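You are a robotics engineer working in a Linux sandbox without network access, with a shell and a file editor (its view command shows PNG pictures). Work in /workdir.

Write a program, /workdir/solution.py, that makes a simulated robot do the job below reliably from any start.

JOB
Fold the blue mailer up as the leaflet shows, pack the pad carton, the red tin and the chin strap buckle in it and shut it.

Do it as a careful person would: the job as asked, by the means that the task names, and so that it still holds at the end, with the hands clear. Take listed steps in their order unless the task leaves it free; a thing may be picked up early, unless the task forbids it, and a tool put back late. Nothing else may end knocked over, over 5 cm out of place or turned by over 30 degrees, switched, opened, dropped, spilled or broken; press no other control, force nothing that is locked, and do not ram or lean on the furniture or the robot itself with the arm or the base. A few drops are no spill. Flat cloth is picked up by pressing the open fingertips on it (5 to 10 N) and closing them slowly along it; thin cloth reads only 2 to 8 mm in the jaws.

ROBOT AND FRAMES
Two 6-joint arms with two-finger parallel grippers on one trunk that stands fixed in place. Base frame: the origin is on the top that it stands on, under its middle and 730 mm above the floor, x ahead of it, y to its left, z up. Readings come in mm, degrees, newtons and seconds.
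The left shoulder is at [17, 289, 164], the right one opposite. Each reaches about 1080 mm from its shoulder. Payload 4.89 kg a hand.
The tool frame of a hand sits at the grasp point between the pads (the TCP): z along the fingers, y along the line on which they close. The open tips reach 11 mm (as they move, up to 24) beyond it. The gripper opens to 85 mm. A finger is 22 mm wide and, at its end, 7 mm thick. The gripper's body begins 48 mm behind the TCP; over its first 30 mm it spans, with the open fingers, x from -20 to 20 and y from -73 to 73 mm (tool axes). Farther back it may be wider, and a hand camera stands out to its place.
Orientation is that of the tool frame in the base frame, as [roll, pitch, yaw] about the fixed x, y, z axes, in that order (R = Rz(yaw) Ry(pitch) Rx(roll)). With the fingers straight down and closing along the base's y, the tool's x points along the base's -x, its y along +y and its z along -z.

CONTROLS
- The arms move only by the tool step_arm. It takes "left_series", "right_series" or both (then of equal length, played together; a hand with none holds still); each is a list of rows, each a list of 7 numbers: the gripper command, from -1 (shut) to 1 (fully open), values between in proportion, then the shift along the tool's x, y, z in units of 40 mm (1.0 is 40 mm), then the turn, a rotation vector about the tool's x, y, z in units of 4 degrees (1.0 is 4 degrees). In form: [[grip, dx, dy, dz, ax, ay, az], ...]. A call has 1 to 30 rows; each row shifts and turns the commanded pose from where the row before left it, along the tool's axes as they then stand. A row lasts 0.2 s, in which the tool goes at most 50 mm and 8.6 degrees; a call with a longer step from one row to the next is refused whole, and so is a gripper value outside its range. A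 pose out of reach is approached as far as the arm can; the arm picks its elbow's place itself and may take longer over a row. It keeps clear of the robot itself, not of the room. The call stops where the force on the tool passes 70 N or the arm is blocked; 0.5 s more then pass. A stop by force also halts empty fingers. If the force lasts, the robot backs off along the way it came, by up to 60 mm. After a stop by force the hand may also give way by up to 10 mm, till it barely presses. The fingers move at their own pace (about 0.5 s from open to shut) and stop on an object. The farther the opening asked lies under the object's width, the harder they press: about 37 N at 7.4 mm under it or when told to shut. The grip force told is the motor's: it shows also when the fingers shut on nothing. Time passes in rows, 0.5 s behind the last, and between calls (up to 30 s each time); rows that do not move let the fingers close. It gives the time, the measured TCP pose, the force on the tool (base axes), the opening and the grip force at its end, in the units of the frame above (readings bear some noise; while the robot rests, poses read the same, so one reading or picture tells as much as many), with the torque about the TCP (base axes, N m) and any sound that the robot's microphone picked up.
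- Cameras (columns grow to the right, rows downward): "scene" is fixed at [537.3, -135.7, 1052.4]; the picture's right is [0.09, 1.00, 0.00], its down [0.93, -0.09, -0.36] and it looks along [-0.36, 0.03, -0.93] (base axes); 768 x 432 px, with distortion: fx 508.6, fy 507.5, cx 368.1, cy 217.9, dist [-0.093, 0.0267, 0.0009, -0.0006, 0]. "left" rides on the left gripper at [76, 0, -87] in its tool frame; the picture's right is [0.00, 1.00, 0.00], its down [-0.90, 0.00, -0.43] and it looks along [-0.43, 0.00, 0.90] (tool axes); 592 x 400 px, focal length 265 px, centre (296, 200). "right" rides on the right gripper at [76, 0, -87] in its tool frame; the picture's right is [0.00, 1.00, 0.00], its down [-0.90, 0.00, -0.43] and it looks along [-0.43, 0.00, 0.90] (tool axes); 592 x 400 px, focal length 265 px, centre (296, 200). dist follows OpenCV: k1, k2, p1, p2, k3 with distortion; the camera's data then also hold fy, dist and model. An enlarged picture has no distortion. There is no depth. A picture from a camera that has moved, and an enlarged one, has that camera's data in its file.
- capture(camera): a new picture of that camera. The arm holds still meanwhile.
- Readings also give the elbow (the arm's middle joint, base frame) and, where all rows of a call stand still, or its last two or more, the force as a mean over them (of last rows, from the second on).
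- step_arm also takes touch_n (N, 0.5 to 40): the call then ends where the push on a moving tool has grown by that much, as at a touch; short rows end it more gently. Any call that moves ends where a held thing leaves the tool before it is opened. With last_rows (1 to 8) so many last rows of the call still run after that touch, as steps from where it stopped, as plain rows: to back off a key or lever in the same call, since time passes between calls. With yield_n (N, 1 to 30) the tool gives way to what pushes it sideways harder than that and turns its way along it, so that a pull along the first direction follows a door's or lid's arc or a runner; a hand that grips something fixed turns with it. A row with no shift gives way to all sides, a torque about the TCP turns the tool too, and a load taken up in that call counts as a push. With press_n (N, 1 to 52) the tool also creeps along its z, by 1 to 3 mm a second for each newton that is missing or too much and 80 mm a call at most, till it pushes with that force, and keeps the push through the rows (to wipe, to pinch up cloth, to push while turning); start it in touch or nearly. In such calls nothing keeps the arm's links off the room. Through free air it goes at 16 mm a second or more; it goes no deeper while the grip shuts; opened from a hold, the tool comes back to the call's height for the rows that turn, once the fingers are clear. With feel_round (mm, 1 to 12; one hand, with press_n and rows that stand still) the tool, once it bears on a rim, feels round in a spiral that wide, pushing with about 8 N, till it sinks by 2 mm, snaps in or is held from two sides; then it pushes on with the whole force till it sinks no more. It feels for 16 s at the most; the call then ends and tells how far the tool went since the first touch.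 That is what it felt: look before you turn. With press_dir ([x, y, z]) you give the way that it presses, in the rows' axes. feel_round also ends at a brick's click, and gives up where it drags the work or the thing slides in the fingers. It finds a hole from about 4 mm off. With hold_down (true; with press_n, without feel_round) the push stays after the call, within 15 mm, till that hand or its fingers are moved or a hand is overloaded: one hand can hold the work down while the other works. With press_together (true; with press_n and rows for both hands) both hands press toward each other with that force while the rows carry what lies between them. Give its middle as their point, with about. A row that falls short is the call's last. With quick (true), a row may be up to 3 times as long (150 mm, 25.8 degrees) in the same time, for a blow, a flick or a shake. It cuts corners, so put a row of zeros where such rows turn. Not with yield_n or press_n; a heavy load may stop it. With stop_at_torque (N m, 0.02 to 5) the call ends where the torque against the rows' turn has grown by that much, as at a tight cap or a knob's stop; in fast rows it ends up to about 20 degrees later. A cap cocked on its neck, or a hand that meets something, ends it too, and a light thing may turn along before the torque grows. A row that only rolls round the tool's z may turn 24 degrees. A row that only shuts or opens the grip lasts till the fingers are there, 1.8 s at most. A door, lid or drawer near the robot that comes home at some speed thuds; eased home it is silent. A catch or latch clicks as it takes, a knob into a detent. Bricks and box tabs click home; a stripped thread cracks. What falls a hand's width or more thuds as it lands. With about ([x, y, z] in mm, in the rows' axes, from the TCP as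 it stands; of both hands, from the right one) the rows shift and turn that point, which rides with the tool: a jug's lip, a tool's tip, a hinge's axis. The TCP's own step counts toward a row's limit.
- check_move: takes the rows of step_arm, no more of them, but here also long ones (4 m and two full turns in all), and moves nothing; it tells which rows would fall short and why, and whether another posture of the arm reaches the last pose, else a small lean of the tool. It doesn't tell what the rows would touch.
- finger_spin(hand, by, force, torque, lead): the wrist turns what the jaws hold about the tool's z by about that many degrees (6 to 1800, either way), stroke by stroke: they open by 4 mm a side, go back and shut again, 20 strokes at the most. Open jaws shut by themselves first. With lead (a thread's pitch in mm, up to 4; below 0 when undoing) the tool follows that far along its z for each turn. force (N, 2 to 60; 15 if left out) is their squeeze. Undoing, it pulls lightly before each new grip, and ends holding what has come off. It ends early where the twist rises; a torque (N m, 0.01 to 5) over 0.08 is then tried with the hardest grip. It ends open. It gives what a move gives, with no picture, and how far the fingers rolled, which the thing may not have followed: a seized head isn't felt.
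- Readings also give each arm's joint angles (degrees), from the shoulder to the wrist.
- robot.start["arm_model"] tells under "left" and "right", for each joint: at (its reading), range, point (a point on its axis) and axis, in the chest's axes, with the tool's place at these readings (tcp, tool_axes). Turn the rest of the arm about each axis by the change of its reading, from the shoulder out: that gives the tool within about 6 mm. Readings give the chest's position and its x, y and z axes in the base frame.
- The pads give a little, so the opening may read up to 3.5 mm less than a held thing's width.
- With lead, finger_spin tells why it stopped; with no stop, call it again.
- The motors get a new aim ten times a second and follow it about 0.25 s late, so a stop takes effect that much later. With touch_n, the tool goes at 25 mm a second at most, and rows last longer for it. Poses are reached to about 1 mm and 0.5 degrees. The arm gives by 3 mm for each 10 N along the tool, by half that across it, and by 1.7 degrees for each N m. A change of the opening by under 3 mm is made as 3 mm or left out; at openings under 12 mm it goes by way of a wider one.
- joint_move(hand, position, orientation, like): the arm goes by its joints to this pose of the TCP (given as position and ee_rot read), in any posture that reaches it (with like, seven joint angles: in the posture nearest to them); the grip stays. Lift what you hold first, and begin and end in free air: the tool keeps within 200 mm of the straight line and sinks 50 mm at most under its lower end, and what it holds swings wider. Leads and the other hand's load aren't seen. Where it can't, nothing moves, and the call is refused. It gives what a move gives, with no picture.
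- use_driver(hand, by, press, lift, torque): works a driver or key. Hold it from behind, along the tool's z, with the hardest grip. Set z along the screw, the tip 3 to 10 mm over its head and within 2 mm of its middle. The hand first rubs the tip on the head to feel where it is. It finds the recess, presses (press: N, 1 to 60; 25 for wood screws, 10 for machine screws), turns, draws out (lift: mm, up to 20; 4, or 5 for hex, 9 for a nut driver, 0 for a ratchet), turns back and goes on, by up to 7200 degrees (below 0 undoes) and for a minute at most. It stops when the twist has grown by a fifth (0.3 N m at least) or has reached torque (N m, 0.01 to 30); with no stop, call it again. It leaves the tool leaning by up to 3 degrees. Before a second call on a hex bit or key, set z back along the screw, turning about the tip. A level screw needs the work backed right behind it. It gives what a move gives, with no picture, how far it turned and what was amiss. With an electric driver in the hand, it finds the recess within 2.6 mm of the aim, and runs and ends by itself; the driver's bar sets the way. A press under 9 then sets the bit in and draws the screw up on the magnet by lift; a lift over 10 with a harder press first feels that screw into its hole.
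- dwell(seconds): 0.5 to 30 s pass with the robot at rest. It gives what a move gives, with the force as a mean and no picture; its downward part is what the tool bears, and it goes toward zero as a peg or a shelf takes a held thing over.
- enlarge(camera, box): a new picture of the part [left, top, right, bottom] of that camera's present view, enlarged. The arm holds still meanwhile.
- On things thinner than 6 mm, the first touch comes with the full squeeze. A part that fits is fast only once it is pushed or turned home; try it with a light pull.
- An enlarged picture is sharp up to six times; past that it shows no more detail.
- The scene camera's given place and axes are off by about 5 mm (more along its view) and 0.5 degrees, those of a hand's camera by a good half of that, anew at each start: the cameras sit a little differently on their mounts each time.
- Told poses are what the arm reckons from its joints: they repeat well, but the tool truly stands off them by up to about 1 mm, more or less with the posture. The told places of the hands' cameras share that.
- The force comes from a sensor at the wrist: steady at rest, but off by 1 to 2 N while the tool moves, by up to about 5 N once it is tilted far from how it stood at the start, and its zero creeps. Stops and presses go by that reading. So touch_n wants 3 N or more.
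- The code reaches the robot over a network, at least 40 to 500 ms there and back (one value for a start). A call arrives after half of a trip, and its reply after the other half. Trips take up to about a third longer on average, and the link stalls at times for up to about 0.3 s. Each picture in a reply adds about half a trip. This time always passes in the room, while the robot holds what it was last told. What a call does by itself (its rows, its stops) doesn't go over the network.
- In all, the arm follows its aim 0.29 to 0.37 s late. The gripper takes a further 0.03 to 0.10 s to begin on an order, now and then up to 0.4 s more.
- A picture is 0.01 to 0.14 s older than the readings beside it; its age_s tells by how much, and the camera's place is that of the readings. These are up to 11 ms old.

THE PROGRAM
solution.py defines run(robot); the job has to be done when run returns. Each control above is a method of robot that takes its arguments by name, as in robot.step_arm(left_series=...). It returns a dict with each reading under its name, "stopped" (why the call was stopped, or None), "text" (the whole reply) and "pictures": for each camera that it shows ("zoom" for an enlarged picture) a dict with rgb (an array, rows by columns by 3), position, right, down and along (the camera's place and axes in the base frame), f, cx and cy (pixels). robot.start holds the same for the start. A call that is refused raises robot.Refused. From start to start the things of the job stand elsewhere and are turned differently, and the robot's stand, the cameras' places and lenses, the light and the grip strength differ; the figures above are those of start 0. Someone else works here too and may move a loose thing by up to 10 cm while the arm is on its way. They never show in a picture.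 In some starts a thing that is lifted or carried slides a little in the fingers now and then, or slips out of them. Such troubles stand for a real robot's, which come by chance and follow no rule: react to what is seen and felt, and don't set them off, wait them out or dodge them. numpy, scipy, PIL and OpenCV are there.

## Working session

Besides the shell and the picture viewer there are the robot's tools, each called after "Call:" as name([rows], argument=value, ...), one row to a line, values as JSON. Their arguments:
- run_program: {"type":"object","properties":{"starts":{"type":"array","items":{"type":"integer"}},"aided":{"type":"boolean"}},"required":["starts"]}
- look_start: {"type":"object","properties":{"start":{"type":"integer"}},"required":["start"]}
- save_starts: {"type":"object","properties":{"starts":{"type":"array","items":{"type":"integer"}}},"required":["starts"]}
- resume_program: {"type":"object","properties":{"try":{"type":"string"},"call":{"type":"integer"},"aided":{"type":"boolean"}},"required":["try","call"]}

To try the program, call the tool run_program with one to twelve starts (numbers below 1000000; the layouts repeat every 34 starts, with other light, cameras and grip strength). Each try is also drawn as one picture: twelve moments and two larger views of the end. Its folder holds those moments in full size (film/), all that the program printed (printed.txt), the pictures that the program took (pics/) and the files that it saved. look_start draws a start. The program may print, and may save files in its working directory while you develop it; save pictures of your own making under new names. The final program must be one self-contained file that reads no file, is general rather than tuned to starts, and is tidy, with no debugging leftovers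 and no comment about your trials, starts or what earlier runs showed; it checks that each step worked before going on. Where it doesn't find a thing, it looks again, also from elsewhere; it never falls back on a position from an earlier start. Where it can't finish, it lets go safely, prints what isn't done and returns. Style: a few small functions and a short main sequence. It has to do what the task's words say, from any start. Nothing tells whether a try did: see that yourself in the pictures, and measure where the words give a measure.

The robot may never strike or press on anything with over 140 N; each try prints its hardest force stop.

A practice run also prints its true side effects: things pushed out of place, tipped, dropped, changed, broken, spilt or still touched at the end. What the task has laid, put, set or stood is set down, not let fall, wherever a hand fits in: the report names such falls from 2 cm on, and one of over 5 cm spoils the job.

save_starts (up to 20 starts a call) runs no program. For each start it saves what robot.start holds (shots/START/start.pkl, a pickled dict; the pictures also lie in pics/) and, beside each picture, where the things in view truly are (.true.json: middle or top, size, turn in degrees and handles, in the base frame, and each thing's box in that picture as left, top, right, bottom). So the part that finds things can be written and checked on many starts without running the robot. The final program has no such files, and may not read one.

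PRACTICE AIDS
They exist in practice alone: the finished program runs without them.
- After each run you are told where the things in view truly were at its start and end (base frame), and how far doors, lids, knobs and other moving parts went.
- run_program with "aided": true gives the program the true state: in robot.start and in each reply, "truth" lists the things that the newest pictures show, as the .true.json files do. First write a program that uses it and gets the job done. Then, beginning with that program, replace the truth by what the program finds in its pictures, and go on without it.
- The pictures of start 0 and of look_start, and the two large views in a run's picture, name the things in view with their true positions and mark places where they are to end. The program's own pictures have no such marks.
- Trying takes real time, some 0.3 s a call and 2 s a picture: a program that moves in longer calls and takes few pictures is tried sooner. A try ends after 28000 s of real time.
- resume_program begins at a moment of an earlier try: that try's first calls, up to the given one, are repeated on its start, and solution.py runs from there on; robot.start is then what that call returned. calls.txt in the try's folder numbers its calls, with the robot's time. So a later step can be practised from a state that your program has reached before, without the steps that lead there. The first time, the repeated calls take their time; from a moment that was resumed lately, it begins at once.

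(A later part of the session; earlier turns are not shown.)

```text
truly, at the start (base frame, mm): blue mailer middle [255.0, -90.0, 2.0], turned 97.0 degrees; pad carton middle [214.0, -405.0, 9.0], turned 38.0 degrees; red tin middle [219.0, 290.0, 9.0], turned 147.0 degrees; chin strap buckle middle [104.0, 225.0, 8.0], turned 38.0 degrees; vice screw bar middle [430.0, 478.0, 216.0], turned to -0.0 degrees (shut 0.0, open 200.0); vice jaw middle [430.0, 552.0, 240.0], slid to -0.0 (shut 0.0, open 80.0); blue mailer right front ear middle [326.0, 35.0, 2.0], turned to -0.0 degrees (shut 90.0, open 0.0); blue mailer left front ear middle [355.0, -193.0, 2.0], turned to -0.0 degrees (shut 90.0, open 0.0); blue mailer right inner wall middle [230.0, 102.0, 2.0], turned to 0.0 degrees (shut 90.0, open 0.0); blue mailer right wall top middle [234.0, 68.0, 2.0], turned to 0.0 degrees (shut 90.0, open 0.0); blue mailer left inner wall middle [280.0, -283.0, 2.0], turned to 0.0 degrees (shut 90.0, open 0.0); blue mailer front wall middle [342.0, -79.0, 2.0], turned to 0.0 degrees (shut 90.0, open 0.0); blue mailer right outer wall middle [239.0, 34.0, 2.0], turned to -0.0 degrees (shut 90.0, open 0.0); blue mailer left wall top middle [275.0, -249.0, 2.0], turned to 0.0 degrees (shut 90.0, open 0.0); blue mailer left outer wall middle [271.0, -214.0, 2.0], turned to -0.0 degrees (shut 90.0, open 0.0)
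truly, at the end (base frame, mm): blue mailer middle [308.0, -51.0, 2.0], turned -76.0 degrees; pad carton middle [321.0, -102.0, 12.0], turned -162.0 degrees; blue mailer inside top [312.0, -50.0, 3.0], turned -76.0 degrees; red tin middle [315.0, 8.0, 12.0], turned 59.0 degrees; chin strap buckle middle [296.0, -43.0, 11.0], turned 13.0 degrees; vice screw bar middle [430.0, 478.0, 216.0], turned to -0.0 degrees (shut 0.0, open 200.0); vice jaw middle [430.0, 552.0, 240.0], slid to -0.0 (shut 0.0, open 80.0); blue mailer right wall top middle [330.0, -139.0, 65.0], turned to 87.5 degrees (shut 90.0, open 0.0); blue mailer right outer wall middle [331.0, -142.0, 33.0], turned to 89.6 degrees (shut 90.0, open 0.0); blue mailer right lid wing middle [329.0, -130.0, 39.0], turned to 91.5 degrees (shut 90.0, open 0.0); blue mailer right inner wall middle [329.0, -135.0, 34.0], turned to 91.8 degrees (shut 90.0, open 0.0); blue mailer right front ear middle [299.0, -146.0, 32.0], turned to 89.5 degrees (shut 90.0, open 0.0); blue mailer lid middle [309.0, -51.0, 62.0], turned to 91.4 degrees (shut 90.0, open 0.0); blue mailer back wall middle [363.0, -38.0, 33.0], turned to 90.9 degrees (shut 90.0, open 0.0); blue mailer left wall top middle [287.0, 37.0, 65.0], turned to 86.0 degrees (shut 90.0, open 0.0); blue mailer tuck flap middle [256.0, -64.0, 32.0], turned to 88.1 degrees (shut 90.0, open 0.0)
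truly, parts that move: vice screw bar turns from 0 (shut) to 200 (open) degrees: -0 at the start, -0 to -0 on the way, -0 at the end; vice jaw slides from 0 (shut) to 80 (open) mm: -0 at the start, -0 to -0 on the way, -0 at the end; blue mailer right front ear turns from 90 (shut) to 0 (open) degrees: -0 at the start, -22.9 to 143.7 on the way, 89.5 at the end; blue mailer left front ear turns from 90 (shut) to 0 (open) degrees: -0 at the start, -22.9 to 143.3 on the way, 89.5 at the end; blue mailer right inner wall turns from 90 (shut) to 0 (open) degrees: 0 at the start, 0 to 109.9 on the way, 91.8 at the end; blue mailer right wall top turns from 90 (shut) to 0 (open) degrees: 0 at the start, 0 to 99 on the way, 87.5 at the end; blue mailer left inner wall turns from 90 (shut) to 0 (open) degrees: 0 at the start, 0 to 108.9 on the way, 93.3 at the end; blue mailer front wall turns from 90 (shut) to 0 (open) degrees: 0 at the start, 0 to 144.7 on the way, 89.3 at the end
The mailer is folded, packed and shut.

start 219: the program ran to its end; ended at 975 s after 403 calls; force stops 0; side effects: none; picture: runs/064_start219/film.png
truly, at the start (base frame, mm): blue mailer middle [255.0, -113.0, 2.0], turned 84.0 degrees; pad carton middle [294.0, -417.0, 9.0], turned -48.0 degrees; blue mailer inside top [251.0, -112.0, 3.0], turned 84.0 degrees; red tin middle [178.0, 269.0, 9.0], turned -111.0 degrees; chin strap buckle middle [58.0, 200.0, 8.0], turned 155.0 degrees; blue mailer left front ear middle [329.0, -237.0, 2.0], turned to -0.0 degrees (shut 90.0, open 0.0); blue mailer right front ear middle [354.0, -8.0, 2.0], turned to -0.0 degrees (shut 90.0, open 0.0); blue mailer front wall middle [343.0, -123.0, 2.0], turned to 0.0 degrees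 (shut 90.0, open 0.0); blue mailer left inner wall middle [234.0, -306.0, 2.0], turned to 0.0 degrees (shut 90.0, open 0.0); blue mailer left wall top middle [238.0, -272.0, 2.0], turned to 0.0 degrees (shut 90.0, open 0.0); blue mailer right inner wall middle [277.0, 80.0, 2.0], turned to 0.0 degrees (shut 90.0, open 0.0); blue mailer left outer wall middle [241.0, -237.0, 2.0], turned to -0.0 degrees (shut 90.0, open 0.0); blue mailer right wall top middle [273.0, 46.0, 2.0], turned to 0.0 degrees (shut 90.0, open 0.0); blue mailer right outer wall middle [269.0, 11.0, 2.0], turned to -0.0 degrees (shut 90.0, open 0.0)
truly, at the end (base frame, mm): blue mailer middle [309.0, -51.0, 2.0], turned -76.0 degrees; pad carton middle [320.0, -99.0, 12.0], turned 20.0 degrees; blue mailer inside top [313.0, -50.0, 3.0], turned -76.0 degrees; red tin middle [314.0, 11.0, 12.0], turned 147.0 degrees; chin strap buckle middle [295.0, -42.0, 11.0], turned 15.0 degrees; blue mailer right wall top middle [331.0, -138.0, 65.0], turned to 87.9 degrees (shut 90.0, open 0.0); blue mailer right outer wall middle [332.0, -142.0, 33.0], turned to 89.6 degrees (shut 90.0, open 0.0); blue mailer right lid wing middle [330.0, -130.0, 39.0], turned to 90.5 degrees (shut 90.0, open 0.0); blue mailer right inner wall middle [330.0, -135.0, 34.0], turned to 91.5 degrees (shut 90.0, open 0.0); blue mailer right front ear middle [300.0, -146.0, 32.0], turned to 89.5 degrees (shut 90.0, open 0.0); blue mailer lid middle [309.0, -51.0, 62.0], turned to 91.4 degrees (shut 90.0, open 0.0); blue mailer back wall middle [363.0, -37.0, 33.0], turned to 90.9 degrees (shut 90.0, open 0.0); blue mailer left wall top middle [287.0, 37.0, 65.0], turned to 87.8 degrees (shut 90.0, open 0.0); blue mailer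 tuck flap middle [257.0, -64.0, 32.0], turned to 88.2 degrees (shut 90.0, open 0.0); blue mailer front wall middle [254.0, -65.0, 33.0], turned to 89.2 degrees (shut 90.0, open 0.0); blue mailer left outer wall middle [286.0, 40.0, 33.0], turned to 89.6 degrees (shut 90.0, open 0.0)
truly, parts that move: blue mailer left front ear turns from 90 (shut) to 0 (open) degrees: -0 at the start, -25.2 to 144.5 on the way, 89.5 at the end; blue mailer right front ear turns from 90 (shut) to 0 (open) degrees: -0 at the start, -25.2 to 145.2 on the way, 89.5 at the end; blue mailer front wall turns from 90 (shut) to 0 (open) degrees: 0 at the start, 0 to 145.6 on the way, 89.2 at the end; blue mailer left inner wall turns from 90 (shut) to 0 (open) degrees: 0 at the start, 0 to 109.2 on the way, 91.6 at the end; blue mailer left wall top turns from 90 (shut) to 0 (open) degrees: 0 at the start, -0.7 to 99.5 on the way, 87.8 at the end; blue mailer right inner wall turns from 90 (shut) to 0 (open) degrees: 0 at the start, 0 to 109 on the way, 91.5 at the end; blue mailer left outer wall turns from 90 (shut) to 0 (open) degrees: -0 at the start, -0 to 90.4 on the way, 89.6 at the end; blue mailer right wall top turns from 90 (shut) to 0 (open) degrees: 0 at the start, 0 to 99.1 on the way, 87.9 at the end
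The mailer is folded, packed and shut.

start 221: the program ran to its end; ended at 457 s after 177 calls; force stops 1, the hardest at 70 N; side effects: none; picture: runs/064_start221/film.png
truly, at the start (base frame, mm): blue mailer middle [258.0, -18.0, 2.0], turned 94.0 degrees; pad carton middle [251.0, -311.0, 9.0], turned 13.0 degrees; blue mailer inside top [254.0, -19.0, 3.0], turned 94.0 degrees; red tin middle [336.0, 247.0, 9.0], turned 89.0 degrees; chin strap buckle middle [177.0, 287.0, 8.0], turned 32.0 degrees; vice screw bar middle [430.0, 478.0, 216.0], turned to -0.0 degrees (shut 0.0, open 200.0); vice jaw middle [430.0, 553.0, 240.0], slid to -0.0 (shut 0.0, open 80.0); blue mailer left front ear middle [353.0, -127.0, 2.0], turned to -0.0 degrees (shut 90.0, open 0.0); sanding block middle [760.0, 678.0, 185.0], turned -6.0 degrees; blue mailer front wall middle [346.0, -12.0, 2.0], turned to 0.0 degrees (shut 90.0, open 0.0); blue mailer left outer wall middle [267.0, -143.0, 2.0], turned to -0.0 degrees (shut 90.0, open 0.0); blue mailer left wall top middle [269.0, -178.0, 2.0], turned to 0.0 degrees (shut 90.0, open 0.0); blue mailer left inner wall middle [272.0, -212.0, 2.0], turned to 0.0 degrees (shut 90.0, open 0.0)
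truly, at the end (base frame, mm): blue mailer middle [325.0, -56.0, 2.0], turned -67.0 degrees; pad carton middle [245.0, -341.0, 9.0], turned 13.0 degrees; blue mailer inside top [329.0, -54.0, 3.0], turned -67.0 degrees; red tin middle [65.0, 160.0, 9.0], turned 28.0 degrees; chin strap buckle middle [177.0, 287.0, 8.0], turned 32.0 degrees; blue mailer tuck flap middle [366.0, -39.0, 202.0], turned to -0.0 degrees (shut 90.0, open 0.0); blue mailer right lid wing middle [394.0, -135.0, 119.0], turned to 42.0 degrees (shut 90.0, open 0.0); blue mailer lid middle [371.0, -37.0, 119.0], turned to -0.4 degrees (shut 90.0, open 0.0); blue mailer left lid wing middle [330.0, 60.0, 120.0], turned to 0.1 degrees (shut 90.0, open 0.0); blue mailer right back ear middle [430.0, -133.0, 32.0], turned to -29.9 degrees (shut 90.0, open 0.0); blue mailer back wall middle [376.0, -35.0, 33.0], turned to 93.8 degrees (shut 90.0, open 0.0); blue mailer front wall middle [262.0, -82.0, 30.0], turned to 67.9 degrees (shut 90.0, open 0.0); blue mailer right front ear middle [302.0, -189.0, 28.0], turned to -12.0 degrees (shut 90.0, open 0.0); vice jaw middle [430.0, 553.0, 240.0], slid to -0.0 (shut 0.0, open 80.0); blue mailer right outer wall middle [373.0, -171.0, 2.0], turned to -0.0 degrees (shut 90.0, open 0.0); blue mailer right wall top middle [387.0, -203.0, 2.0], turned to 0.2 degrees (shut 90.0, open 0.0)
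truly, parts that move: vice screw bar turns from 0 (shut) to 200 (open) degrees: -0 at the start, -0 to -0 on the way, -0 at the end; vice jaw slides from 0 (shut) to 80 (open) mm: -0 at the start, -0 to -0 on the way, -0 at the end; blue mailer left front ear turns from 90 (shut) to 0 (open) degrees: -0 at the start, -26.4 to -0 on the way, -11.3 at the end; blue mailer front wall turns from 90 (shut) to 0 (open) degrees: 0 at the start, 0 to 146 on the way, 67.9 at the end; blue mailer left outer wall turns from 90 (shut) to 0 (open) degrees: -0 at the start, -1 to 0.6 on the way, 0.1 at the end; blue mailer left wall top turns from 90 (shut) to 0 (open) degrees: 0 at the start, -0.8 to 0 on the way, -0.7 at the end; blue mailer left inner wall turns from 90 (shut) to 0 (open) degrees: 0 at the start, 0 to 0.9 on the way, 0.6 at the end; blue mailer right front ear turns from 90 (shut) to 0 (open) degrees: -0 at the start, -26.4 to -0 on the way, -12 at the end
Interrupted: stopped in row 24 (left hand): the force on the tool passed its limit at 70 N (the readings are from after the stop); the commanded pose is now the measured one
Drawing the right hand back: stopped in row 7 (right hand): the arm was blocked (upper arm on something outside); the commanded pose is now the measured one
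Drawing the right hand back: stopped in row 5 (right hand): the arm was blocked (upper arm on something outside); the commanded pose is now the measured one
Drawing the right hand back: stopped in row 5 (right hand): the arm was blocked (upper arm on something outside); the commanded pose is now the measured one
Stopped: the fold does not show. Not done: raising the back wall, turning ears in, turning ears in, rolling the right wall in, rolling the left wall in, packing the pad carton, packing the red tin, packing the chin strap buckle, folding a wing, folding the tuck, folding a wing, shutting the lid

start 232: the program ran to its end; ended at 1095 s after 415 calls; force stops 0; side effects: none; picture: runs/064_start232/film.png
truly, at the start (base frame, mm): blue mailer middle [302.0, 55.0, 2.0], turned 84.0 degrees; pad carton middle [176.0, -262.0, 9.0], turned 109.0 degrees; blue mailer inside top [298.0, 56.0, 3.0], turned 84.0 degrees; red tin middle [313.0, 329.0, 9.0], turned 176.0 degrees; chin strap buckle middle [124.0, 272.0, 8.0], turned 122.0 degrees; vice screw bar middle [430.0, 528.0, 216.0], turned to -0.0 degrees (shut 0.0, open 200.0); vice jaw middle [430.0, 602.0, 240.0], slid to -0.0 (shut 0.0, open 80.0); blue mailer right inner wall middle [323.0, 248.0, 2.0], turned to 0.0 degrees (shut 90.0, open 0.0); blue mailer front wall middle [389.0, 46.0, 2.0], turned to -0.0 degrees (shut 90.0, open 0.0); blue mailer left front ear middle [375.0, -69.0, 2.0], turned to -0.0 degrees (shut 90.0, open 0.0); blue mailer right wall top middle [320.0, 214.0, 2.0], turned to 0.0 degrees (shut 90.0, open 0.0); blue mailer right outer wall middle [316.0, 180.0, 2.0], turned to -0.0 degrees (shut 90.0, open 0.0); blue mailer right front ear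 middle [401.0, 160.0, 2.0], turned to -0.0 degrees (shut 90.0, open 0.0); blue mailer left outer wall middle [288.0, -69.0, 2.0], turned to -0.0 degrees (shut 90.0, open 0.0); blue mailer left wall top middle [284.0, -104.0, 2.0], turned to 0.0 degrees (shut 90.0, open 0.0); blue mailer right back ear middle [228.0, 179.0, 2.0], turned to 0.0 degrees (shut 90.0, open 0.0)
truly, at the end (base frame, mm): blue mailer middle [309.0, -51.0, 2.0], turned -76.0 degrees; pad carton middle [322.0, -101.0, 12.0], turned -161.0 degrees; blue mailer inside top [313.0, -50.0, 3.0], turned -76.0 degrees; red tin middle [316.0, 10.0, 12.0], turned 115.0 degrees; chin strap buckle middle [298.0, -42.0, 11.0], turned 15.0 degrees; vice screw bar middle [430.0, 528.0, 216.0], turned to -0.0 degrees (shut 0.0, open 200.0); blue mailer right wall top middle [331.0, -138.0, 65.0], turned to 88.5 degrees (shut 90.0, open 0.0); vice jaw middle [430.0, 602.0, 240.0], slid to -0.0 (shut 0.0, open 80.0); blue mailer right outer wall middle [332.0, -141.0, 33.0], turned to 89.6 degrees (shut 90.0, open 0.0); blue mailer right lid wing middle [330.0, -129.0, 39.0], turned to 91.1 degrees (shut 90.0, open 0.0); blue mailer right inner wall middle [330.0, -134.0, 34.0], turned to 90.8 degrees (shut 90.0, open 0.0); blue mailer right front ear middle [300.0, -146.0, 32.0], turned to 89.5 degrees (shut 90.0, open 0.0); blue mailer lid middle [310.0, -50.0, 62.0], turned to 91.4 degrees (shut 90.0, open 0.0); blue mailer back wall middle [364.0, -37.0, 33.0], turned to 90.9 degrees (shut 90.0, open 0.0); blue mailer left wall top middle [288.0, 37.0, 65.0], turned to 88.5 degrees (shut 90.0, open 0.0); blue mailer tuck flap middle [257.0, -64.0, 32.0], turned to 88.1 degrees (shut 90.0, open 0.0)
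truly, parts that move: vice screw bar turns from 0 (shut) to 200 (open) degrees: -0 at the start, -0 to -0 on the way, -0 at the end; vice jaw slides from 0 (shut) to 80 (open) mm: -0 at the start, -0 to -0 on the way, -0 at the end; blue mailer right inner wall turns from 90 (shut) to 0 (open) degrees: 0 at the start, 0 to 109.4 on the way, 90.8 at the end; blue mailer front wall turns from 90 (shut) to 0 (open) degrees: -0 at the start, -0 to 146.2 on the way, 89.3 at the end; blue mailer left front ear turns from 90 (shut) to 0 (open) degrees: -0 at the start, -26.9 to 145.7 on the way, 89.5 at the end; blue mailer right wall top turns from 90 (shut) to 0 (open) degrees: 0 at the start, 0 to 98.3 on the way, 88.5 at the end; blue mailer right outer wall turns from 90 (shut) to 0 (open) degrees: -0 at the start, -0 to 90.4 on the way, 89.6 at the end; blue mailer right front ear turns from 90 (shut) to 0 (open) degrees: -0 at the start, -26.9 to 147.4 on the way, 89.5 at the end
The mailer is folded, packed and shut.

start 235: the program ran to its end; ended at 1081 s after 489 calls; force stops 0; side effects: none; picture: runs/064_start235/film.png
truly, at the start (base frame, mm): blue mailer middle [280.0, -154.0, 2.0], turned 71.0 degrees; pad carton middle [280.0, -492.0, 9.0], turned -48.0 degrees; blue mailer inside top [276.0, -152.0, 3.0], turned 71.0 degrees; red tin middle [316.0, 119.0, 9.0], turned 178.0 degrees; chin strap buckle middle [149.0, 129.0, 8.0], turned -116.0 degrees; blue mailer left front ear middle [323.0, -291.0, 2.0], turned to -0.0 degrees (shut 90.0, open 0.0); blue mailer right front ear middle [399.0, -74.0, 2.0], turned to -0.0 degrees (shut 90.0, open 0.0); blue mailer right outer wall middle [321.0, -36.0, 2.0], turned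 to -0.0 degrees (shut 90.0, open 0.0); blue mailer right wall top middle [333.0, -3.0, 2.0], turned to 0.0 degrees (shut 90.0, open 0.0); blue mailer left inner wall middle [215.0, -337.0, 2.0], turned to 0.0 degrees (shut 90.0, open 0.0); blue mailer right inner wall middle [344.0, 30.0, 2.0], turned to 0.0 degrees (shut 90.0, open 0.0); blue mailer left wall top middle [227.0, -304.0, 2.0], turned to 0.0 degrees (shut 90.0, open 0.0); blue mailer left outer wall middle [238.0, -272.0, 2.0], turned to -0.0 degrees (shut 90.0, open 0.0); blue mailer front wall middle [362.0, -183.0, 2.0], turned to 0.0 degrees (shut 90.0, open 0.0); blue mailer right back ear middle [236.0, -16.0, 2.0], turned to 0.0 degrees (shut 90.0, open 0.0); blue mailer back wall middle [196.0, -124.0, 2.0], turned to -0.0 degrees (shut 90.0, open 0.0)
truly, at the end (base frame, mm): blue mailer middle [327.0, -61.0, 2.0], turned -72.0 degrees; pad carton middle [340.0, -112.0, 12.0], turned 19.0 degrees; blue mailer inside top [331.0, -60.0, 3.0], turned -72.0 degrees; red tin middle [336.0, -3.0, 12.0], turned 21.0 degrees; chin strap buckle middle [31.0, 257.0, 8.0], turned -117.0 degrees; vice screw bar middle [430.0, 378.0, 216.0], turned to -0.0 degrees (shut 0.0, open 200.0); blue mailer right lid wing middle [415.0, -144.0, 120.0], turned to 0.3 degrees (shut 90.0, open 0.0); blue mailer tuck flap middle [385.0, -43.0, 202.0], turned to -0.0 degrees (shut 90.0, open 0.0); blue mailer left lid wing middle [351.0, 57.0, 120.0], turned to -0.1 degrees (shut 90.0, open 0.0); blue mailer right wall top middle [354.0, -147.0, 65.0], turned to 87.7 degrees (shut 90.0, open 0.0); blue mailer lid middle [383.0, -43.0, 119.0], turned to -0.8 degrees (shut 90.0, open 0.0); blue mailer right outer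 wall middle [355.0, -150.0, 33.0], turned to 89.6 degrees (shut 90.0, open 0.0); blue mailer right inner wall middle [353.0, -143.0, 34.0], turned to 91.7 degrees (shut 90.0, open 0.0); blue mailer left wall top middle [299.0, 25.0, 65.0], turned to 88.8 degrees (shut 90.0, open 0.0); blue mailer left outer wall middle [298.0, 28.0, 33.0], turned to 89.6 degrees (shut 90.0, open 0.0); blue mailer left inner wall middle [300.0, 21.0, 34.0], turned to 90.5 degrees (shut 90.0, open 0.0)
truly, parts that move: blue mailer left front ear turns from 90 (shut) to 0 (open) degrees: -0 at the start, -27.1 to 145.4 on the way, 89.5 at the end; blue mailer right front ear turns from 90 (shut) to 0 (open) degrees: -0 at the start, -27.1 to 145 on the way, 89.5 at the end; blue mailer right outer wall turns from 90 (shut) to 0 (open) degrees: -0 at the start, -0 to 90.4 on the way, 89.6 at the end; blue mailer right wall top turns from 90 (shut) to 0 (open) degrees: 0 at the start, 0 to 98.6 on the way, 87.7 at the end; blue mailer left inner wall turns from 90 (shut) to 0 (open) degrees: 0 at the start, 0 to 109.3 on the way, 90.5 at the end; blue mailer right inner wall turns from 90 (shut) to 0 (open) degrees: 0 at the start, 0 to 109.8 on the way, 91.7 at the end; blue mailer left wall top turns from 90 (shut) to 0 (open) degrees: 0 at the start, -0.7 to 99.5 on the way, 88.8 at the end; blue mailer left outer wall turns from 90 (shut) to 0 (open) degrees: -0 at the start, -0 to 90.4 on the way, 89.6 at the end
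Interrupted: a pose is out of reach
Interrupted: a pose is out of reach
Interrupted: a pose is out of reach
Interrupted: a pose is out of reach
Interrupted: a pose is out of reach
Interrupted: a pose is out of reach
Stopped: the chin strap buckle is not in the box. Not done: packing the chin strap buckle, folding a wing, folding the tuck, folding a wing, shutting the lid

start 236: the program ran to its end; ended at 1216 s after 437 calls; force stops 1, the hardest at 70 N; side effects: none; picture: runs/064_start236/film.png
truly, at the start (base frame, mm): blue mailer middle [287.0, -54.0, 2.0], turned 97.0 degrees; pad carton middle [216.0, -365.0, 9.0], turned -136.0 degrees; blue mailer inside top [283.0, -55.0, 3.0], turned 97.0 degrees; red tin middle [156.0, 158.0, 9.0], turned -5.0 degrees; chin strap buckle middle [2.0, 209.0, 8.0], turned -143.0 degrees; blue mailer right front ear middle [358.0, 71.0, 2.0], turned to -0.0 degrees (shut 90.0, open 0.0); vice screw bar middle [430.0, 478.0, 216.0], turned to -0.0 degrees (shut 0.0, open 200.0); blue mailer front wall middle [374.0, -43.0, 2.0], turned to 0.0 degrees (shut 90.0, open 0.0); blue mailer left front ear middle [387.0, -157.0, 2.0], turned to -0.0 degrees (shut 90.0, open 0.0); blue mailer left inner wall middle [311.0, -247.0, 2.0], turned to 0.0 degrees (shut 90.0, open 0.0); blue mailer right outer wall middle [271.0, 70.0, 2.0], turned to -0.0 degrees (shut 90.0, open 0.0); blue mailer left wall top middle [307.0, -213.0, 2.0], turned to 0.0 degrees (shut 90.0, open 0.0); blue mailer left outer wall middle [303.0, -178.0, 2.0], turned to -0.0 degrees (shut 90.0, open 0.0); vice jaw middle [430.0, 552.0, 240.0], slid to -0.0 (shut 0.0, open 80.0)
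truly, at the end (base frame, mm): blue mailer middle [308.0, -50.0, 2.0], turned -76.0 degrees; pad carton middle [318.0, -100.0, 12.0], turned 17.0 degrees; blue mailer inside top [312.0, -49.0, 3.0], turned -76.0 degrees; red tin middle [316.0, 9.0, 12.0], turned -174.0 degrees; chin strap buckle middle [298.0, -41.0, 11.0], turned 14.0 degrees; vice screw bar middle [430.0, 478.0, 216.0], turned to -0.0 degrees (shut 0.0, open 200.0); vice jaw middle [430.0, 552.0, 240.0], slid to -0.0 (shut 0.0, open 80.0); blue mailer right wall top middle [330.0, -138.0, 65.0], turned to 86.0 degrees (shut 90.0, open 0.0); blue mailer right outer wall middle [331.0, -141.0, 33.0], turned to 89.6 degrees (shut 90.0, open 0.0); blue mailer right lid wing middle [329.0, -129.0, 39.0], turned to 91.6 degrees (shut 90.0, open 0.0); blue mailer right inner wall middle [329.0, -134.0, 34.0], turned to 93.3 degrees (shut 90.0, open 0.0); blue mailer right front ear middle [299.0, -145.0, 32.0], turned to 89.5 degrees (shut 90.0, open 0.0); blue mailer lid middle [309.0, -50.0, 62.0], turned to 91.4 degrees (shut 90.0, open 0.0); blue mailer back wall middle [362.0, -37.0, 33.0], turned to 90.9 degrees (shut 90.0, open 0.0); blue mailer left wall top middle [286.0, 37.0, 65.0], turned to 90.2 degrees (shut 90.0, open 0.0); blue mailer tuck flap middle [256.0, -63.0, 32.0], turned to 88.1 degrees (shut 90.0, open 0.0)
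truly, parts that move: blue mailer right front ear turns from 90 (shut) to 0 (open) degrees: -0 at the start, -26 to 145.3 on the way, 89.5 at the end; vice screw bar turns from 0 (shut) to 200 (open) degrees: -0 at the start, -0 to -0 on the way, -0 at the end; blue mailer front wall turns from 90 (shut) to 0 (open) degrees: 0 at the start, 0 to 145.8 on the way, 89.3 at the end; blue mailer left front ear turns from 90 (shut) to 0 (open) degrees: -0 at the start, -26 to 144.6 on the way, 89.5 at the end; blue mailer left inner wall turns from 90 (shut) to 0 (open) degrees: 0 at the start, 0 to 107.3 on the way, 89.2 at the end; blue mailer right outer wall turns from 90 (shut) to 0 (open) degrees: -0 at the start, -0 to 90.4 on the way, 89.6 at the end; blue mailer left wall top turns from 90 (shut) to 0 (open) degrees: 0 at the start, -0.8 to 99.5 on the way, 90.2 at the end; blue mailer left outer wall turns from 90 (shut) to 0 (open) degrees: -0 at the start, -0.1 to 90.4 on the way, 89.6 at the end
Interrupted: stopped in row 15 (right hand): the force on the tool passed its limit at 70 N (the readings are from after the stop); the commanded pose is now the measured one
The mailer is folded, packed and shut.
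```

```bash
cd /workdir; cat dev/p.sh; echo ---221; dev/p.sh 200 runs/064_start221 | sed -n '/raising the front/,$p' | head -70
```

```text
#!/bin/bash
d=${2:-$(ls -dt /workdir/runs/*/ | head -1)}; cat $(find $d -name log.txt) | sed -E 's/ (l|r)[ITOW]=-?1\b//g; s/ tilt 0//; s/ g0\.0//g; s/\.0( |\])/\1/g; s/ (l|r)(BE|FE|O)=(89|90)//g; s/ (l|r)(I|T)=(8[6-9]|9[0-4])//g' | cut -c1-${1:-220}; basename $d; date
---221
== raising the front wall
#56 LOOK r t=139 mv 1 0.78/289 err [-0.3 -0.7] -0.2 | M[258 -19 2] 94 
#66 pry t=163 r[-27.7 -79.5 62.5] F[-2.5 -5.5 11.3] | M[258 -19 2] 94 F=80
#83 CHECK r t=203 mv 8.7 0.88/263 err [-1.4 -1.5] -0.4 front=85:22/32 fe=-11:0/8 | M[256 -21 2] 92 F=85 lFE=-11 rFE=-11
== raising the back wall
#87 gripped t=212 r[-27.9 -58.5 31.5] F[0.3 -0.6 0.6] g2.8 | M[254 -21 2] 92 F=86 lFE=-11 rFE=-11
  MOVED 88 blue mailer [254.0, -21.0, 2] 92 -> [323.0, -60.0, 2] -37 0
#93 LOOK r t=229 mv 2 0.95/247 err [-0.6 -0.7] -0.1 | M[322 -61 2] -72 F=85 lFE=-11 rFE=-11
#116 CHECK r t=306 mv 3.3 0.81/255 err [-0.6 -1.3] 0.2 back=91:28/57 be=-24:4/4 be=-25:8/8 | M[321 -62 2] -73 B=91 F=80 rBE=-23 rFE=-11
#118 CHECK r t=307 mv 3.4 0.80/262 err [-0.9 -1.3] 0.2 back=92:28/66 be=-25:2/2 be=-25:4/4 | M[321 -62 2] -73 B=91 F=80 rBE=-23 rFE=-11
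#120 LOOK r t=309 mv 3.7 0.62/285 err [-0.9 -1.6] 0.2 | M[321 -62 2] -73 B=91 F=80 rBE=-23 rFE=-11
  MOVED 125 blue mailer [321.0, -62.0, 2] -73 -> [328.0, -47.0, 2] -63 0
  STOP 125 stopped in row 24 (left hand): the force on the tool passed its limit at 70 N (the readings are from after the stop); the commanded pose is 
PRINT Interrupted: stopped in row 24 (left hand): the force on the tool passed its limit at 70 N (the readings are from after the stop); the commanded pose is now the measured one
  MOVED 128 blue mailer [326.0, -47.0, 2] -63 -> [323.0, -52.0, 43] -63 31
  STOP 128 stopped in row 7 (right hand): the arm was blocked (upper arm on something outside); the commanded pose is now the measured one
PRINT Drawing the right hand back: stopped in row 7 (right hand): the arm was blocked (upper arm on something outside); the commanded pose is now the measured one
  STOP 129 stopped in row 5 (right hand): the arm was blocked (upper arm on something outside); the commanded pose is now the measured one
  NOTE 129 right hand out of reach, approached as far as the arm can: row 5 (row 5: joint 2 at its end (1 is at the shoulder); short by 18 mm and 0 degrees)
PRINT Drawing the right hand back: stopped in row 5 (right hand): the arm was blocked (upper arm on something outside); the commanded pose is now the measured one
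  STOP 130 stopped in row 5 (right hand): the arm was blocked (upper arm on something outside); the commanded pose is now the measured one
  NOTE 130 right hand out of reach, approached as far as the arm can: row 4 (row 4: joint 2, 3 at its end (1 is at the shoulder); short by 5 mm and 0 degrees)
PRINT Drawing the right hand back: stopped in row 5 (right hand): the arm was blocked (upper arm on something outside); the commanded pose is now the measured one
  MOVED 131 blue mailer [324.0, -52.0, 44] -63 -> [328.0, -45.0, 2] -65 0
#135 CHECK r t=350 mv 33.9 0.81/259 err [0.2 -1] -0.6 back=80:38/71 be=-22:12/14 be=-25:9/14 | M[328 -45 2] -65 B=80 F=78 rBE=-23 rFE=-11 rW=22
#137 CHECK r t=353 mv 33.7 0.75/282 err [0.4 -1.2] -0.6 back=80:35/83 be=-22:8/12 be=-19:0/14 | M[328 -45 2] -65 B=80 F=78 rBE=-23 rFE=-11 rW=22
#139 LOOK r t=355 mv 33.1 0.50/273 err [-0.1 -1.5] -0.7 | M[328 -45 2] -65 B=80 F=78 rBE=-23 rFE=-11 rW=22
#141 LOOK r t=357 mv 0.7 0.62/289 err [0.2 -1.1] -0.5 | M[328 -45 2] -65 B=80 F=78 rBE=-23 rFE=-11 rW=22
#145 gripped t=367 r[27.8 -58.8 31] F[-1 -0.1 0.4] g2.8 | M[328 -46 2] -66 B=79 F=85 lFE=-11 rBE=-23 rFE=-11 rW=22
  MOVED 146 blue mailer [328.0, -46.0, 2] -66 -> [321.0, -60.0, 2] -72 0
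#150 LOOK r t=376 mv 1.6 0.56/247 err [-0.4 -1] -0.3 | M[321 -60 2] -72 B=79 F=85 rBE=-23 rFE=-11 rW=22
  MOVED 155 blue mailer [321.0, -60.0, 2] -72 -> [327.0, -54.0, 2] -67 0
#173 CHECK r t=453 mv 15.5 0.70/264 err [0.1 -0.8] -0.6 back=85:7/59 be=-25:2/8 be=-15:2/14 | M[325 -56 2] -67 B=94 F=68 rBE=-30 rFE=-12 rW=42
#175 CHECK r t=455 mv 15.5 0.71/264 err [-0.3 -0.4] -0.6 back=93:11/63 be=-27:0/2 be=-23:0/5 | M[325 -56 2] -67 B=94 F=68 rBE=-30 rFE=-12 rW=42
#177 LOOK r t=457 mv 15.4 0.60/293 err [0.1 -0.8] -0.6 | M[325 -56 2] -67 B=94 F=68 rBE=-30 rFE=-12 rW=42
PRINT Stopped: the fold does not show. Not done: raising the back wall, turning ears in, turning ears in, rolling the right wall in, rolling the left wall in, packing the pad carton, packing the red t
064_start221
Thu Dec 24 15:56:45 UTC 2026
```

View /workdir/runs/064_start221/film.png

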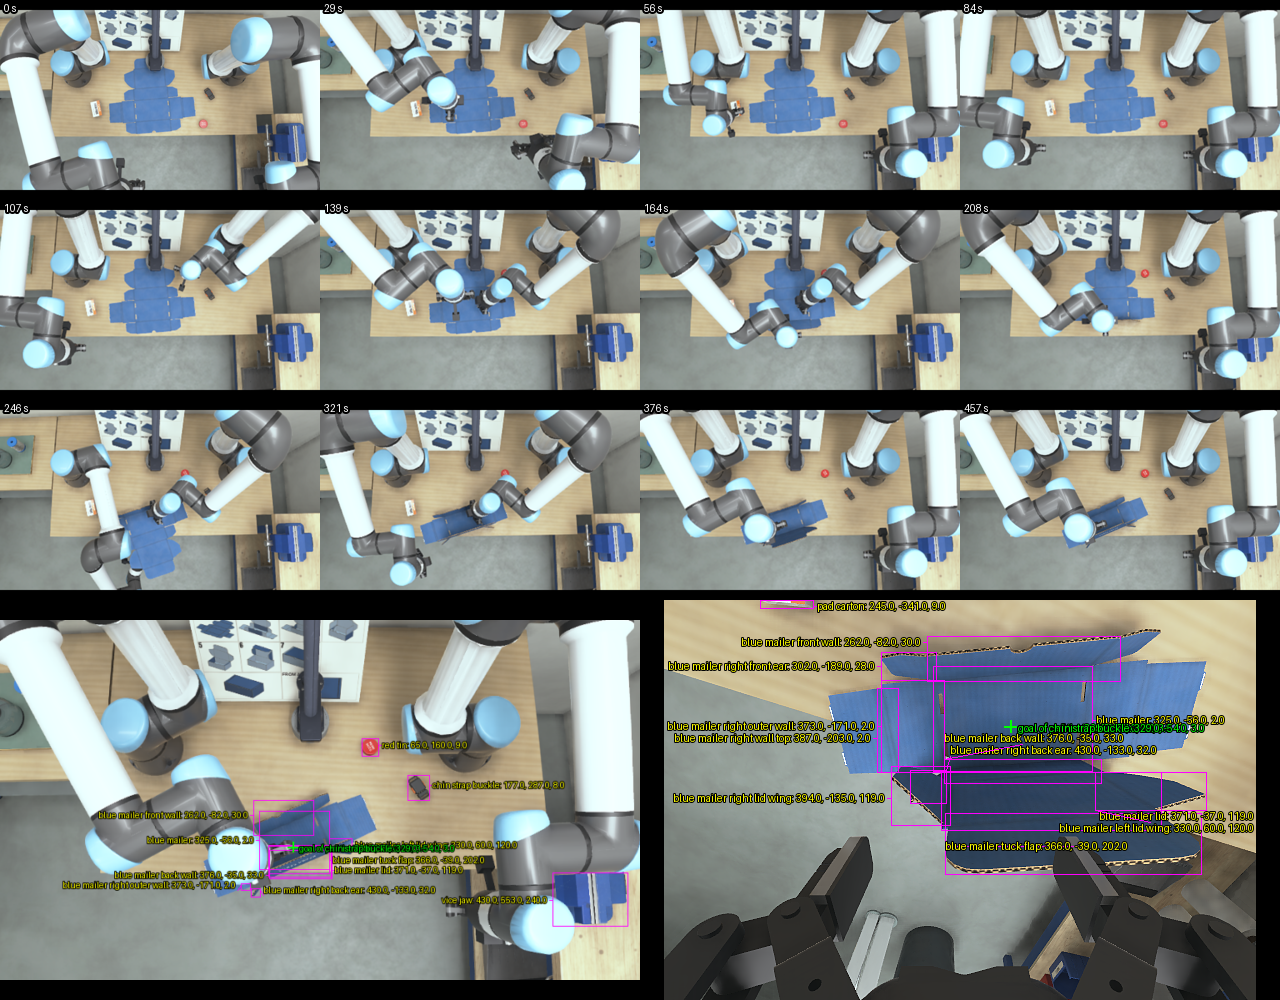

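```bash
cd /workdir; cat dev/off.py; ls runs/064_start221/pics | tr '\n' ' ' | cut -c1-900; echo; echo ---208; dev/p.sh 200 runs/064_start208 | sed -n '/rolling the right/,$p' | head -70
```

```text
"""offline helpers: from off import *"""
import sys,json,glob,os,time
exec(''.join(open(f'/workdir/dev/{f}.py').read() for f in('base','model','see','items','fold','lid')))
np.set_printoptions(suppress=True,precision=2,linewidth=200)
def load(run,gap=85):
    """views and truths of a run, in order"""
    run=glob.glob(f'/workdir/runs/{run}*')[0]; M={h:np.zeros(6) for h in HANDS}; V=[]
    TT=[json.loads(l) for l in open(run+'/truth.txt')] if os.path.exists(run+'/truth.txt') else []
    fs=[f for f in sorted(glob.glob(run+'/pics/*.png'),key=lambda f:int(os.path.basename(f).split('_')[0])) if '000_' not in f and('left' in f or 'right' in f)]
    for i,f in enumerate(fs):
        p=json.load(open(f[:-4]+'.json')); p['rgb']=cv2.imread(f)[:,:,::-1]; h='left' if 'left' in f else 'right'
        v=View(p,gap,M[h]); v.file=f; v.hand=h; v.T={t['name']:t for t in TT[i][1]} if len(TT)==len(fs) else {}; V.append(v)
    return V,M
def draw(view,box,s=1):
    im=cv2.resize(cv2.imread(view.file),None,fx=s,fy=s,interpolation=cv2.INTER_CUBIC)
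    n,px,out=visible_rim(view,box); o=rim_offsets(view,px,out,3)
    for p,d in zip(px,o): cv2.circle(im,np.round(((p+.5)*s-.5)*16).astype(int).tolist(),int(16*1.2),(0,0,255) if not np.isfinite(d) else (0,255,0) if abs(d)<1.2 else (0,255,255),-1,cv2.LINE_AA,4)
    cv2.putText(im,os.path.basename(view.file)[:-4],(3,16),0,.55,(0,0,255),2)
    return im
def sheet(ims,cols=3):
    ims=list(ims)
    while len(ims)%cols: ims.append(ims[0]*0)
    cv2.imwrite('/workdir/tmp/a.png',np.vstack([np.hstack(ims[i:i+cols]) for i in range(0,len(ims),cols)]))
NAMES={'front wall':'front','back wall':'back','lid':'lid','tuck flap':'tuck'}
for sd,w in((-1,'left'),(1,'right')):
    NAMES.update({f'{w} {a}':(b,sd) for a,b in(('front ear',)*2,('back ear',)*2,('outer wall','outer'),('wall top','ridge'),('inner wall','inner'),('lid wing','wing'))})
def truebox(V,k):
    """true box in view k, with the angles last seen"""
    b=Box()
    for v in V[:k+1]:
        for n,t in v.T.items():
            if n=='blue mailer': b.place(t['centre'],t['yaw'])
            elif n[12:] in NAMES and n.startswith('blue'): b.angles[NAMES[n[12:]]]=t['now']
    return b
def calibrated(run):
    V,M=load(run); box=Box(); find_blank(box,V[:8]); fit(box,V[:8],list(M.values()),(12,8,5,3,2)); return V
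def idx(V,call): return [int(os.path.basename(v.file).split('_')[0]) for v in V].index(call)
000_left.json 000_left.png 000_right.json 000_right.png 000_scene.json 000_scene.png 004_left.json 004_left.png 006_left.json 006_left.png 009_left.json 009_left.png 011_left.json 011_left.png 014_right.json 014_right.png 016_right.json 016_right.png 019_right.json 019_right.png 021_right.json 021_right.png 030_right.json 030_right.png 041_right.json 041_right.png 052_left.json 052_left.png 064_left.json 064_left.png 074_right.json 074_right.png 107_right.json 107_right.png 119_right.json 119_right.png 147_right.json 147_right.png 149_right.json 149_right.png 151_right.json 151_right.png 168_right.json 168_right.png 170_right.json 170_right.png 172_right.json 172_right.png 175_right.json 175_right.png 184_right.json 184_right.png 210_right.json 210_right.png 212_right.json 212_right.png 215_right.json 215_right.png 

---208
== rolling the right wall in
#144 gripped t=371 l[-27.7 -59.2 34.5] F[-0.3 -0.4 0.5] g2.8 | M[320 -62 2] -73 B=78 F=86 lBE=85 lFE=85 rBE=85 rFE=85
  MOVED 145 blue mailer [320.0, -62.0, 2] -73 -> [318.0, -52.0, 88] -73 62
  MOVED 147 blue mailer [318.0, -52.0, 88] -73 -> [321.0, -62.0, 2] -73 0
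#150 LOOK r t=388 mv 2.5 0.71/267 err [-1.6 0] 0.6 | M[321 -62 2] -73 B=79 F=86 lBE=85 lFE=85 rBE=84 rFE=84
153 t=397 [128.2 65.8 128.6] F [0.3 0.7 0.4] g 0 B=90.2 lid=2 rW=2.6
#157 LOOK r t=403 mv 0.7 0.65/290 err [-1.6 -0.6] 0.6 | M[321 -62 2] -73 B=90 F=86 lBE=85 lFE=85 lid=1 rFE=84
#166 pinched t=432 r[93.4 0.6 19.4] F[-6.9 -1.3 12.4] g9.2 | M[323 -64 2] -73 B=87 F=86 lBE=85 lFE=85 rI=108 rT=73
  HEARD 167 click, click
#167 rolled t=434 r[92.9 1.6 14.4] F[-5.3 -4.3 37.5] g9.5 | M[323 -64 2] -73 B=87 F=86 lBE=85 lFE=85 rI=96 rT=85
#172 ridge t=444 r[90.7 0.3 65] F[-0.8 -1.4 17] | M[322 -63 2] -73 F=86 lBE=85 lFE=85
#180 CHECK r t=458 mv 2.4 0.91/217 err [-0.8 -0.7] 0.1 front=88:42/43 back=88:60/73 o=90:16/20 | M[321 -63 2] -73 B=88
== rolling the left wall in
#184 gripped t=467 r[27.7 -57.3 34.6] F[-1.8 1 1.1] g2.8 | M[321 -64 2] -73 B=88 F=88 lBE=85 lFE=85
  MOVED 185 blue mailer [321.0, -64.0, 2] -73 -> [323.0, -75.0, 89] -73 62
  MOVED 187 blue mailer [323.0, -75.0, 89] -73 -> [321.0, -65.0, 2] -73 0
#190 LOOK l t=484 mv 2.4 0.70/204 err [-0.7 -1.5] -0.2 | M[321 -64 2] -73 B=88 F=88 lFE=84
#199 pinched t=513 l[-92 0.3 17.1] F[9.8 -2.5 6] g9.2 | M[321 -63 2] -73 F=88 lI=111 lT=69
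  HEARD 200 click, click
#200 rolled t=516 l[-92.2 1.9 4] F[1.1 -1.2 29.7] g9.2 | M[321 -63 2] -73 B=89 F=88
#205 ridge t=525 l[-90.6 -0.2 65.3] F[-2.4 -1.7 17.7] | M[322 -64 2] -73 F=88
#213 CHECK l t=541 mv 1.2 0.71/124 err [-0.6 -0.8] 0 front=90:34/34 back=90:20/49 lid=-2:20/44 o=90:15/19 | M[321 -64 2] -73 B=89 lid=-1
#215 CHECK l t=543 mv 2.1 0.70/125 err [-0.4 -0.3] 0.2 front=90:26/27 back=90:32/59 lid=-1:29/53 o=90:15/20 | M[321 -64 2] -73 B=89 lid=-1
#217 LOOK l t=545 mv 3.5 0.53/206 err [2.4 0] -0.2 | M[321 -64 2] -73 B=89 lid=-1
#222 gripped t=557 r[27.8 -57.2 34.3] F[-1.5 0.9 1.3] g2.8 | M[324 -64 3] -73 tilt 1 B=89 F=89
#225 LOOK l t=562 mv 2.9 0.46/208 err [1.2 -0.2] -0.7 | M[324 -64 3] -73 tilt 1 B=89 F=89
#234 pinched t=590 l[-92.7 0.1 14.9] F[10.5 -2.3 -0.1] g9.5 | M[325 -62 3] -73 tilt 1 F=89 lW=-2
#235 rolled t=593 l[-92.4 0.6 12.5] F[-0.2 -5.9 42.5] g9.5 | M[325 -62 2] -73 F=88 lW=-2
#240 ridge t=602 l[-91 0.8 65.2] F[-3.5 0.4 18.3] | M[325 -63 2] -73 F=88
#244 ridge t=608 l[-88.4 -20.4 64.7] F[-5 0.9 27.4] | M[325 -63 2] -73 F=88
#248 ridge t=615 l[-88.3 15.8 64.6] F[-3.2 -3.1 27.2] | M[326 -63 2] -73 F=88
#256 CHECK l t=631 mv 1.9 0.69/112 err [-0.3 -1] -0 front=90:26/26 back=90:21/49 lid=-2:20/44 o=90:15/19 | M[325 -63 2] -73 B=89 lid=-1
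#258 CHECK l t=633 mv 2 0.69/124 err [-0.6 -0.7] -0.2 front=90:25/26 back=90:32/59 lid=-2:31/54 o=90:13/20 | M[325 -63 2] -73 B=89 lid=-1
#260 LOOK l t=635 mv 1.9 0.54/192 err [0.9 -0.1] -0.4 | M[325 -63 2] -73 B=89 lid=-1
#265 gripped t=647 r[28.3 -56.6 35.4] F[-1.7 1 1.1] g2.8 | M[327 -63 4] -74 tilt 1 B=89 F=89
#268 LOOK l t=652 mv 5.5 0.42/175 err [2.1 -0.4] -0.1 | M[328 -63 3] -74 tilt 1 B=89 F=89
#277 pinched t=680 l[-92.4 0.8 14.8] F[10.2 -2.2 0.4] g9.2 | M[329 -62 3] -74 tilt 2 F=89 lW=-2
#278 rolled t=682 l[-92.4 1.4 12.3] F[-1.8 -6.4 39.9] g9.2 | M[329 -62 2] -74 F=88 lW=-2
#283 ridge t=691 l[-90.6 0.8 65.1] F[-3.4 1.7 17.6] | M[328 -62 2] -73 F=88
#287 ridge t=698 l[-88 -20.6 64.7] F[-5 -3 28.6] | M[329 -62 2] -73 F=88
#291 ridge t=705 l[-87.9 14.3 64.6] F[-2.4 -5.6 27] | M[329 -63 2] -74 F=88
#299 CHECK l t=721 mv 3 0.65/112 err [0.1 -0.3] -0.6 front=90:24/26 back=90:19/49 lid=-2:19/44 o=90:15/19 | M[328 -63 2] -73 B=89 lid=-1
#301 CHECK l t=723 mv 3.8 0.70/126 err [-0.3 -0] -0.4 front=90:28/28 back=90:31/59 lid=-2:31/54 o=90:14/20 | M[328 -63 2] -73 B=89 lid=-1
#303 LOOK l t=724 mv 1.8 0.54/196 err [1.8 0.5] -0.7 | M[328 -63 2] -73 B=89 lid=-1
PRINT Stopped: the fold does not show. Not done: rolling the left wall in, packing the pad carton, packing the red tin, packing the chin strap buckle, folding a wing, folding the tuck, folding a wing,
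064_start208
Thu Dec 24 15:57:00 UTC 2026
```

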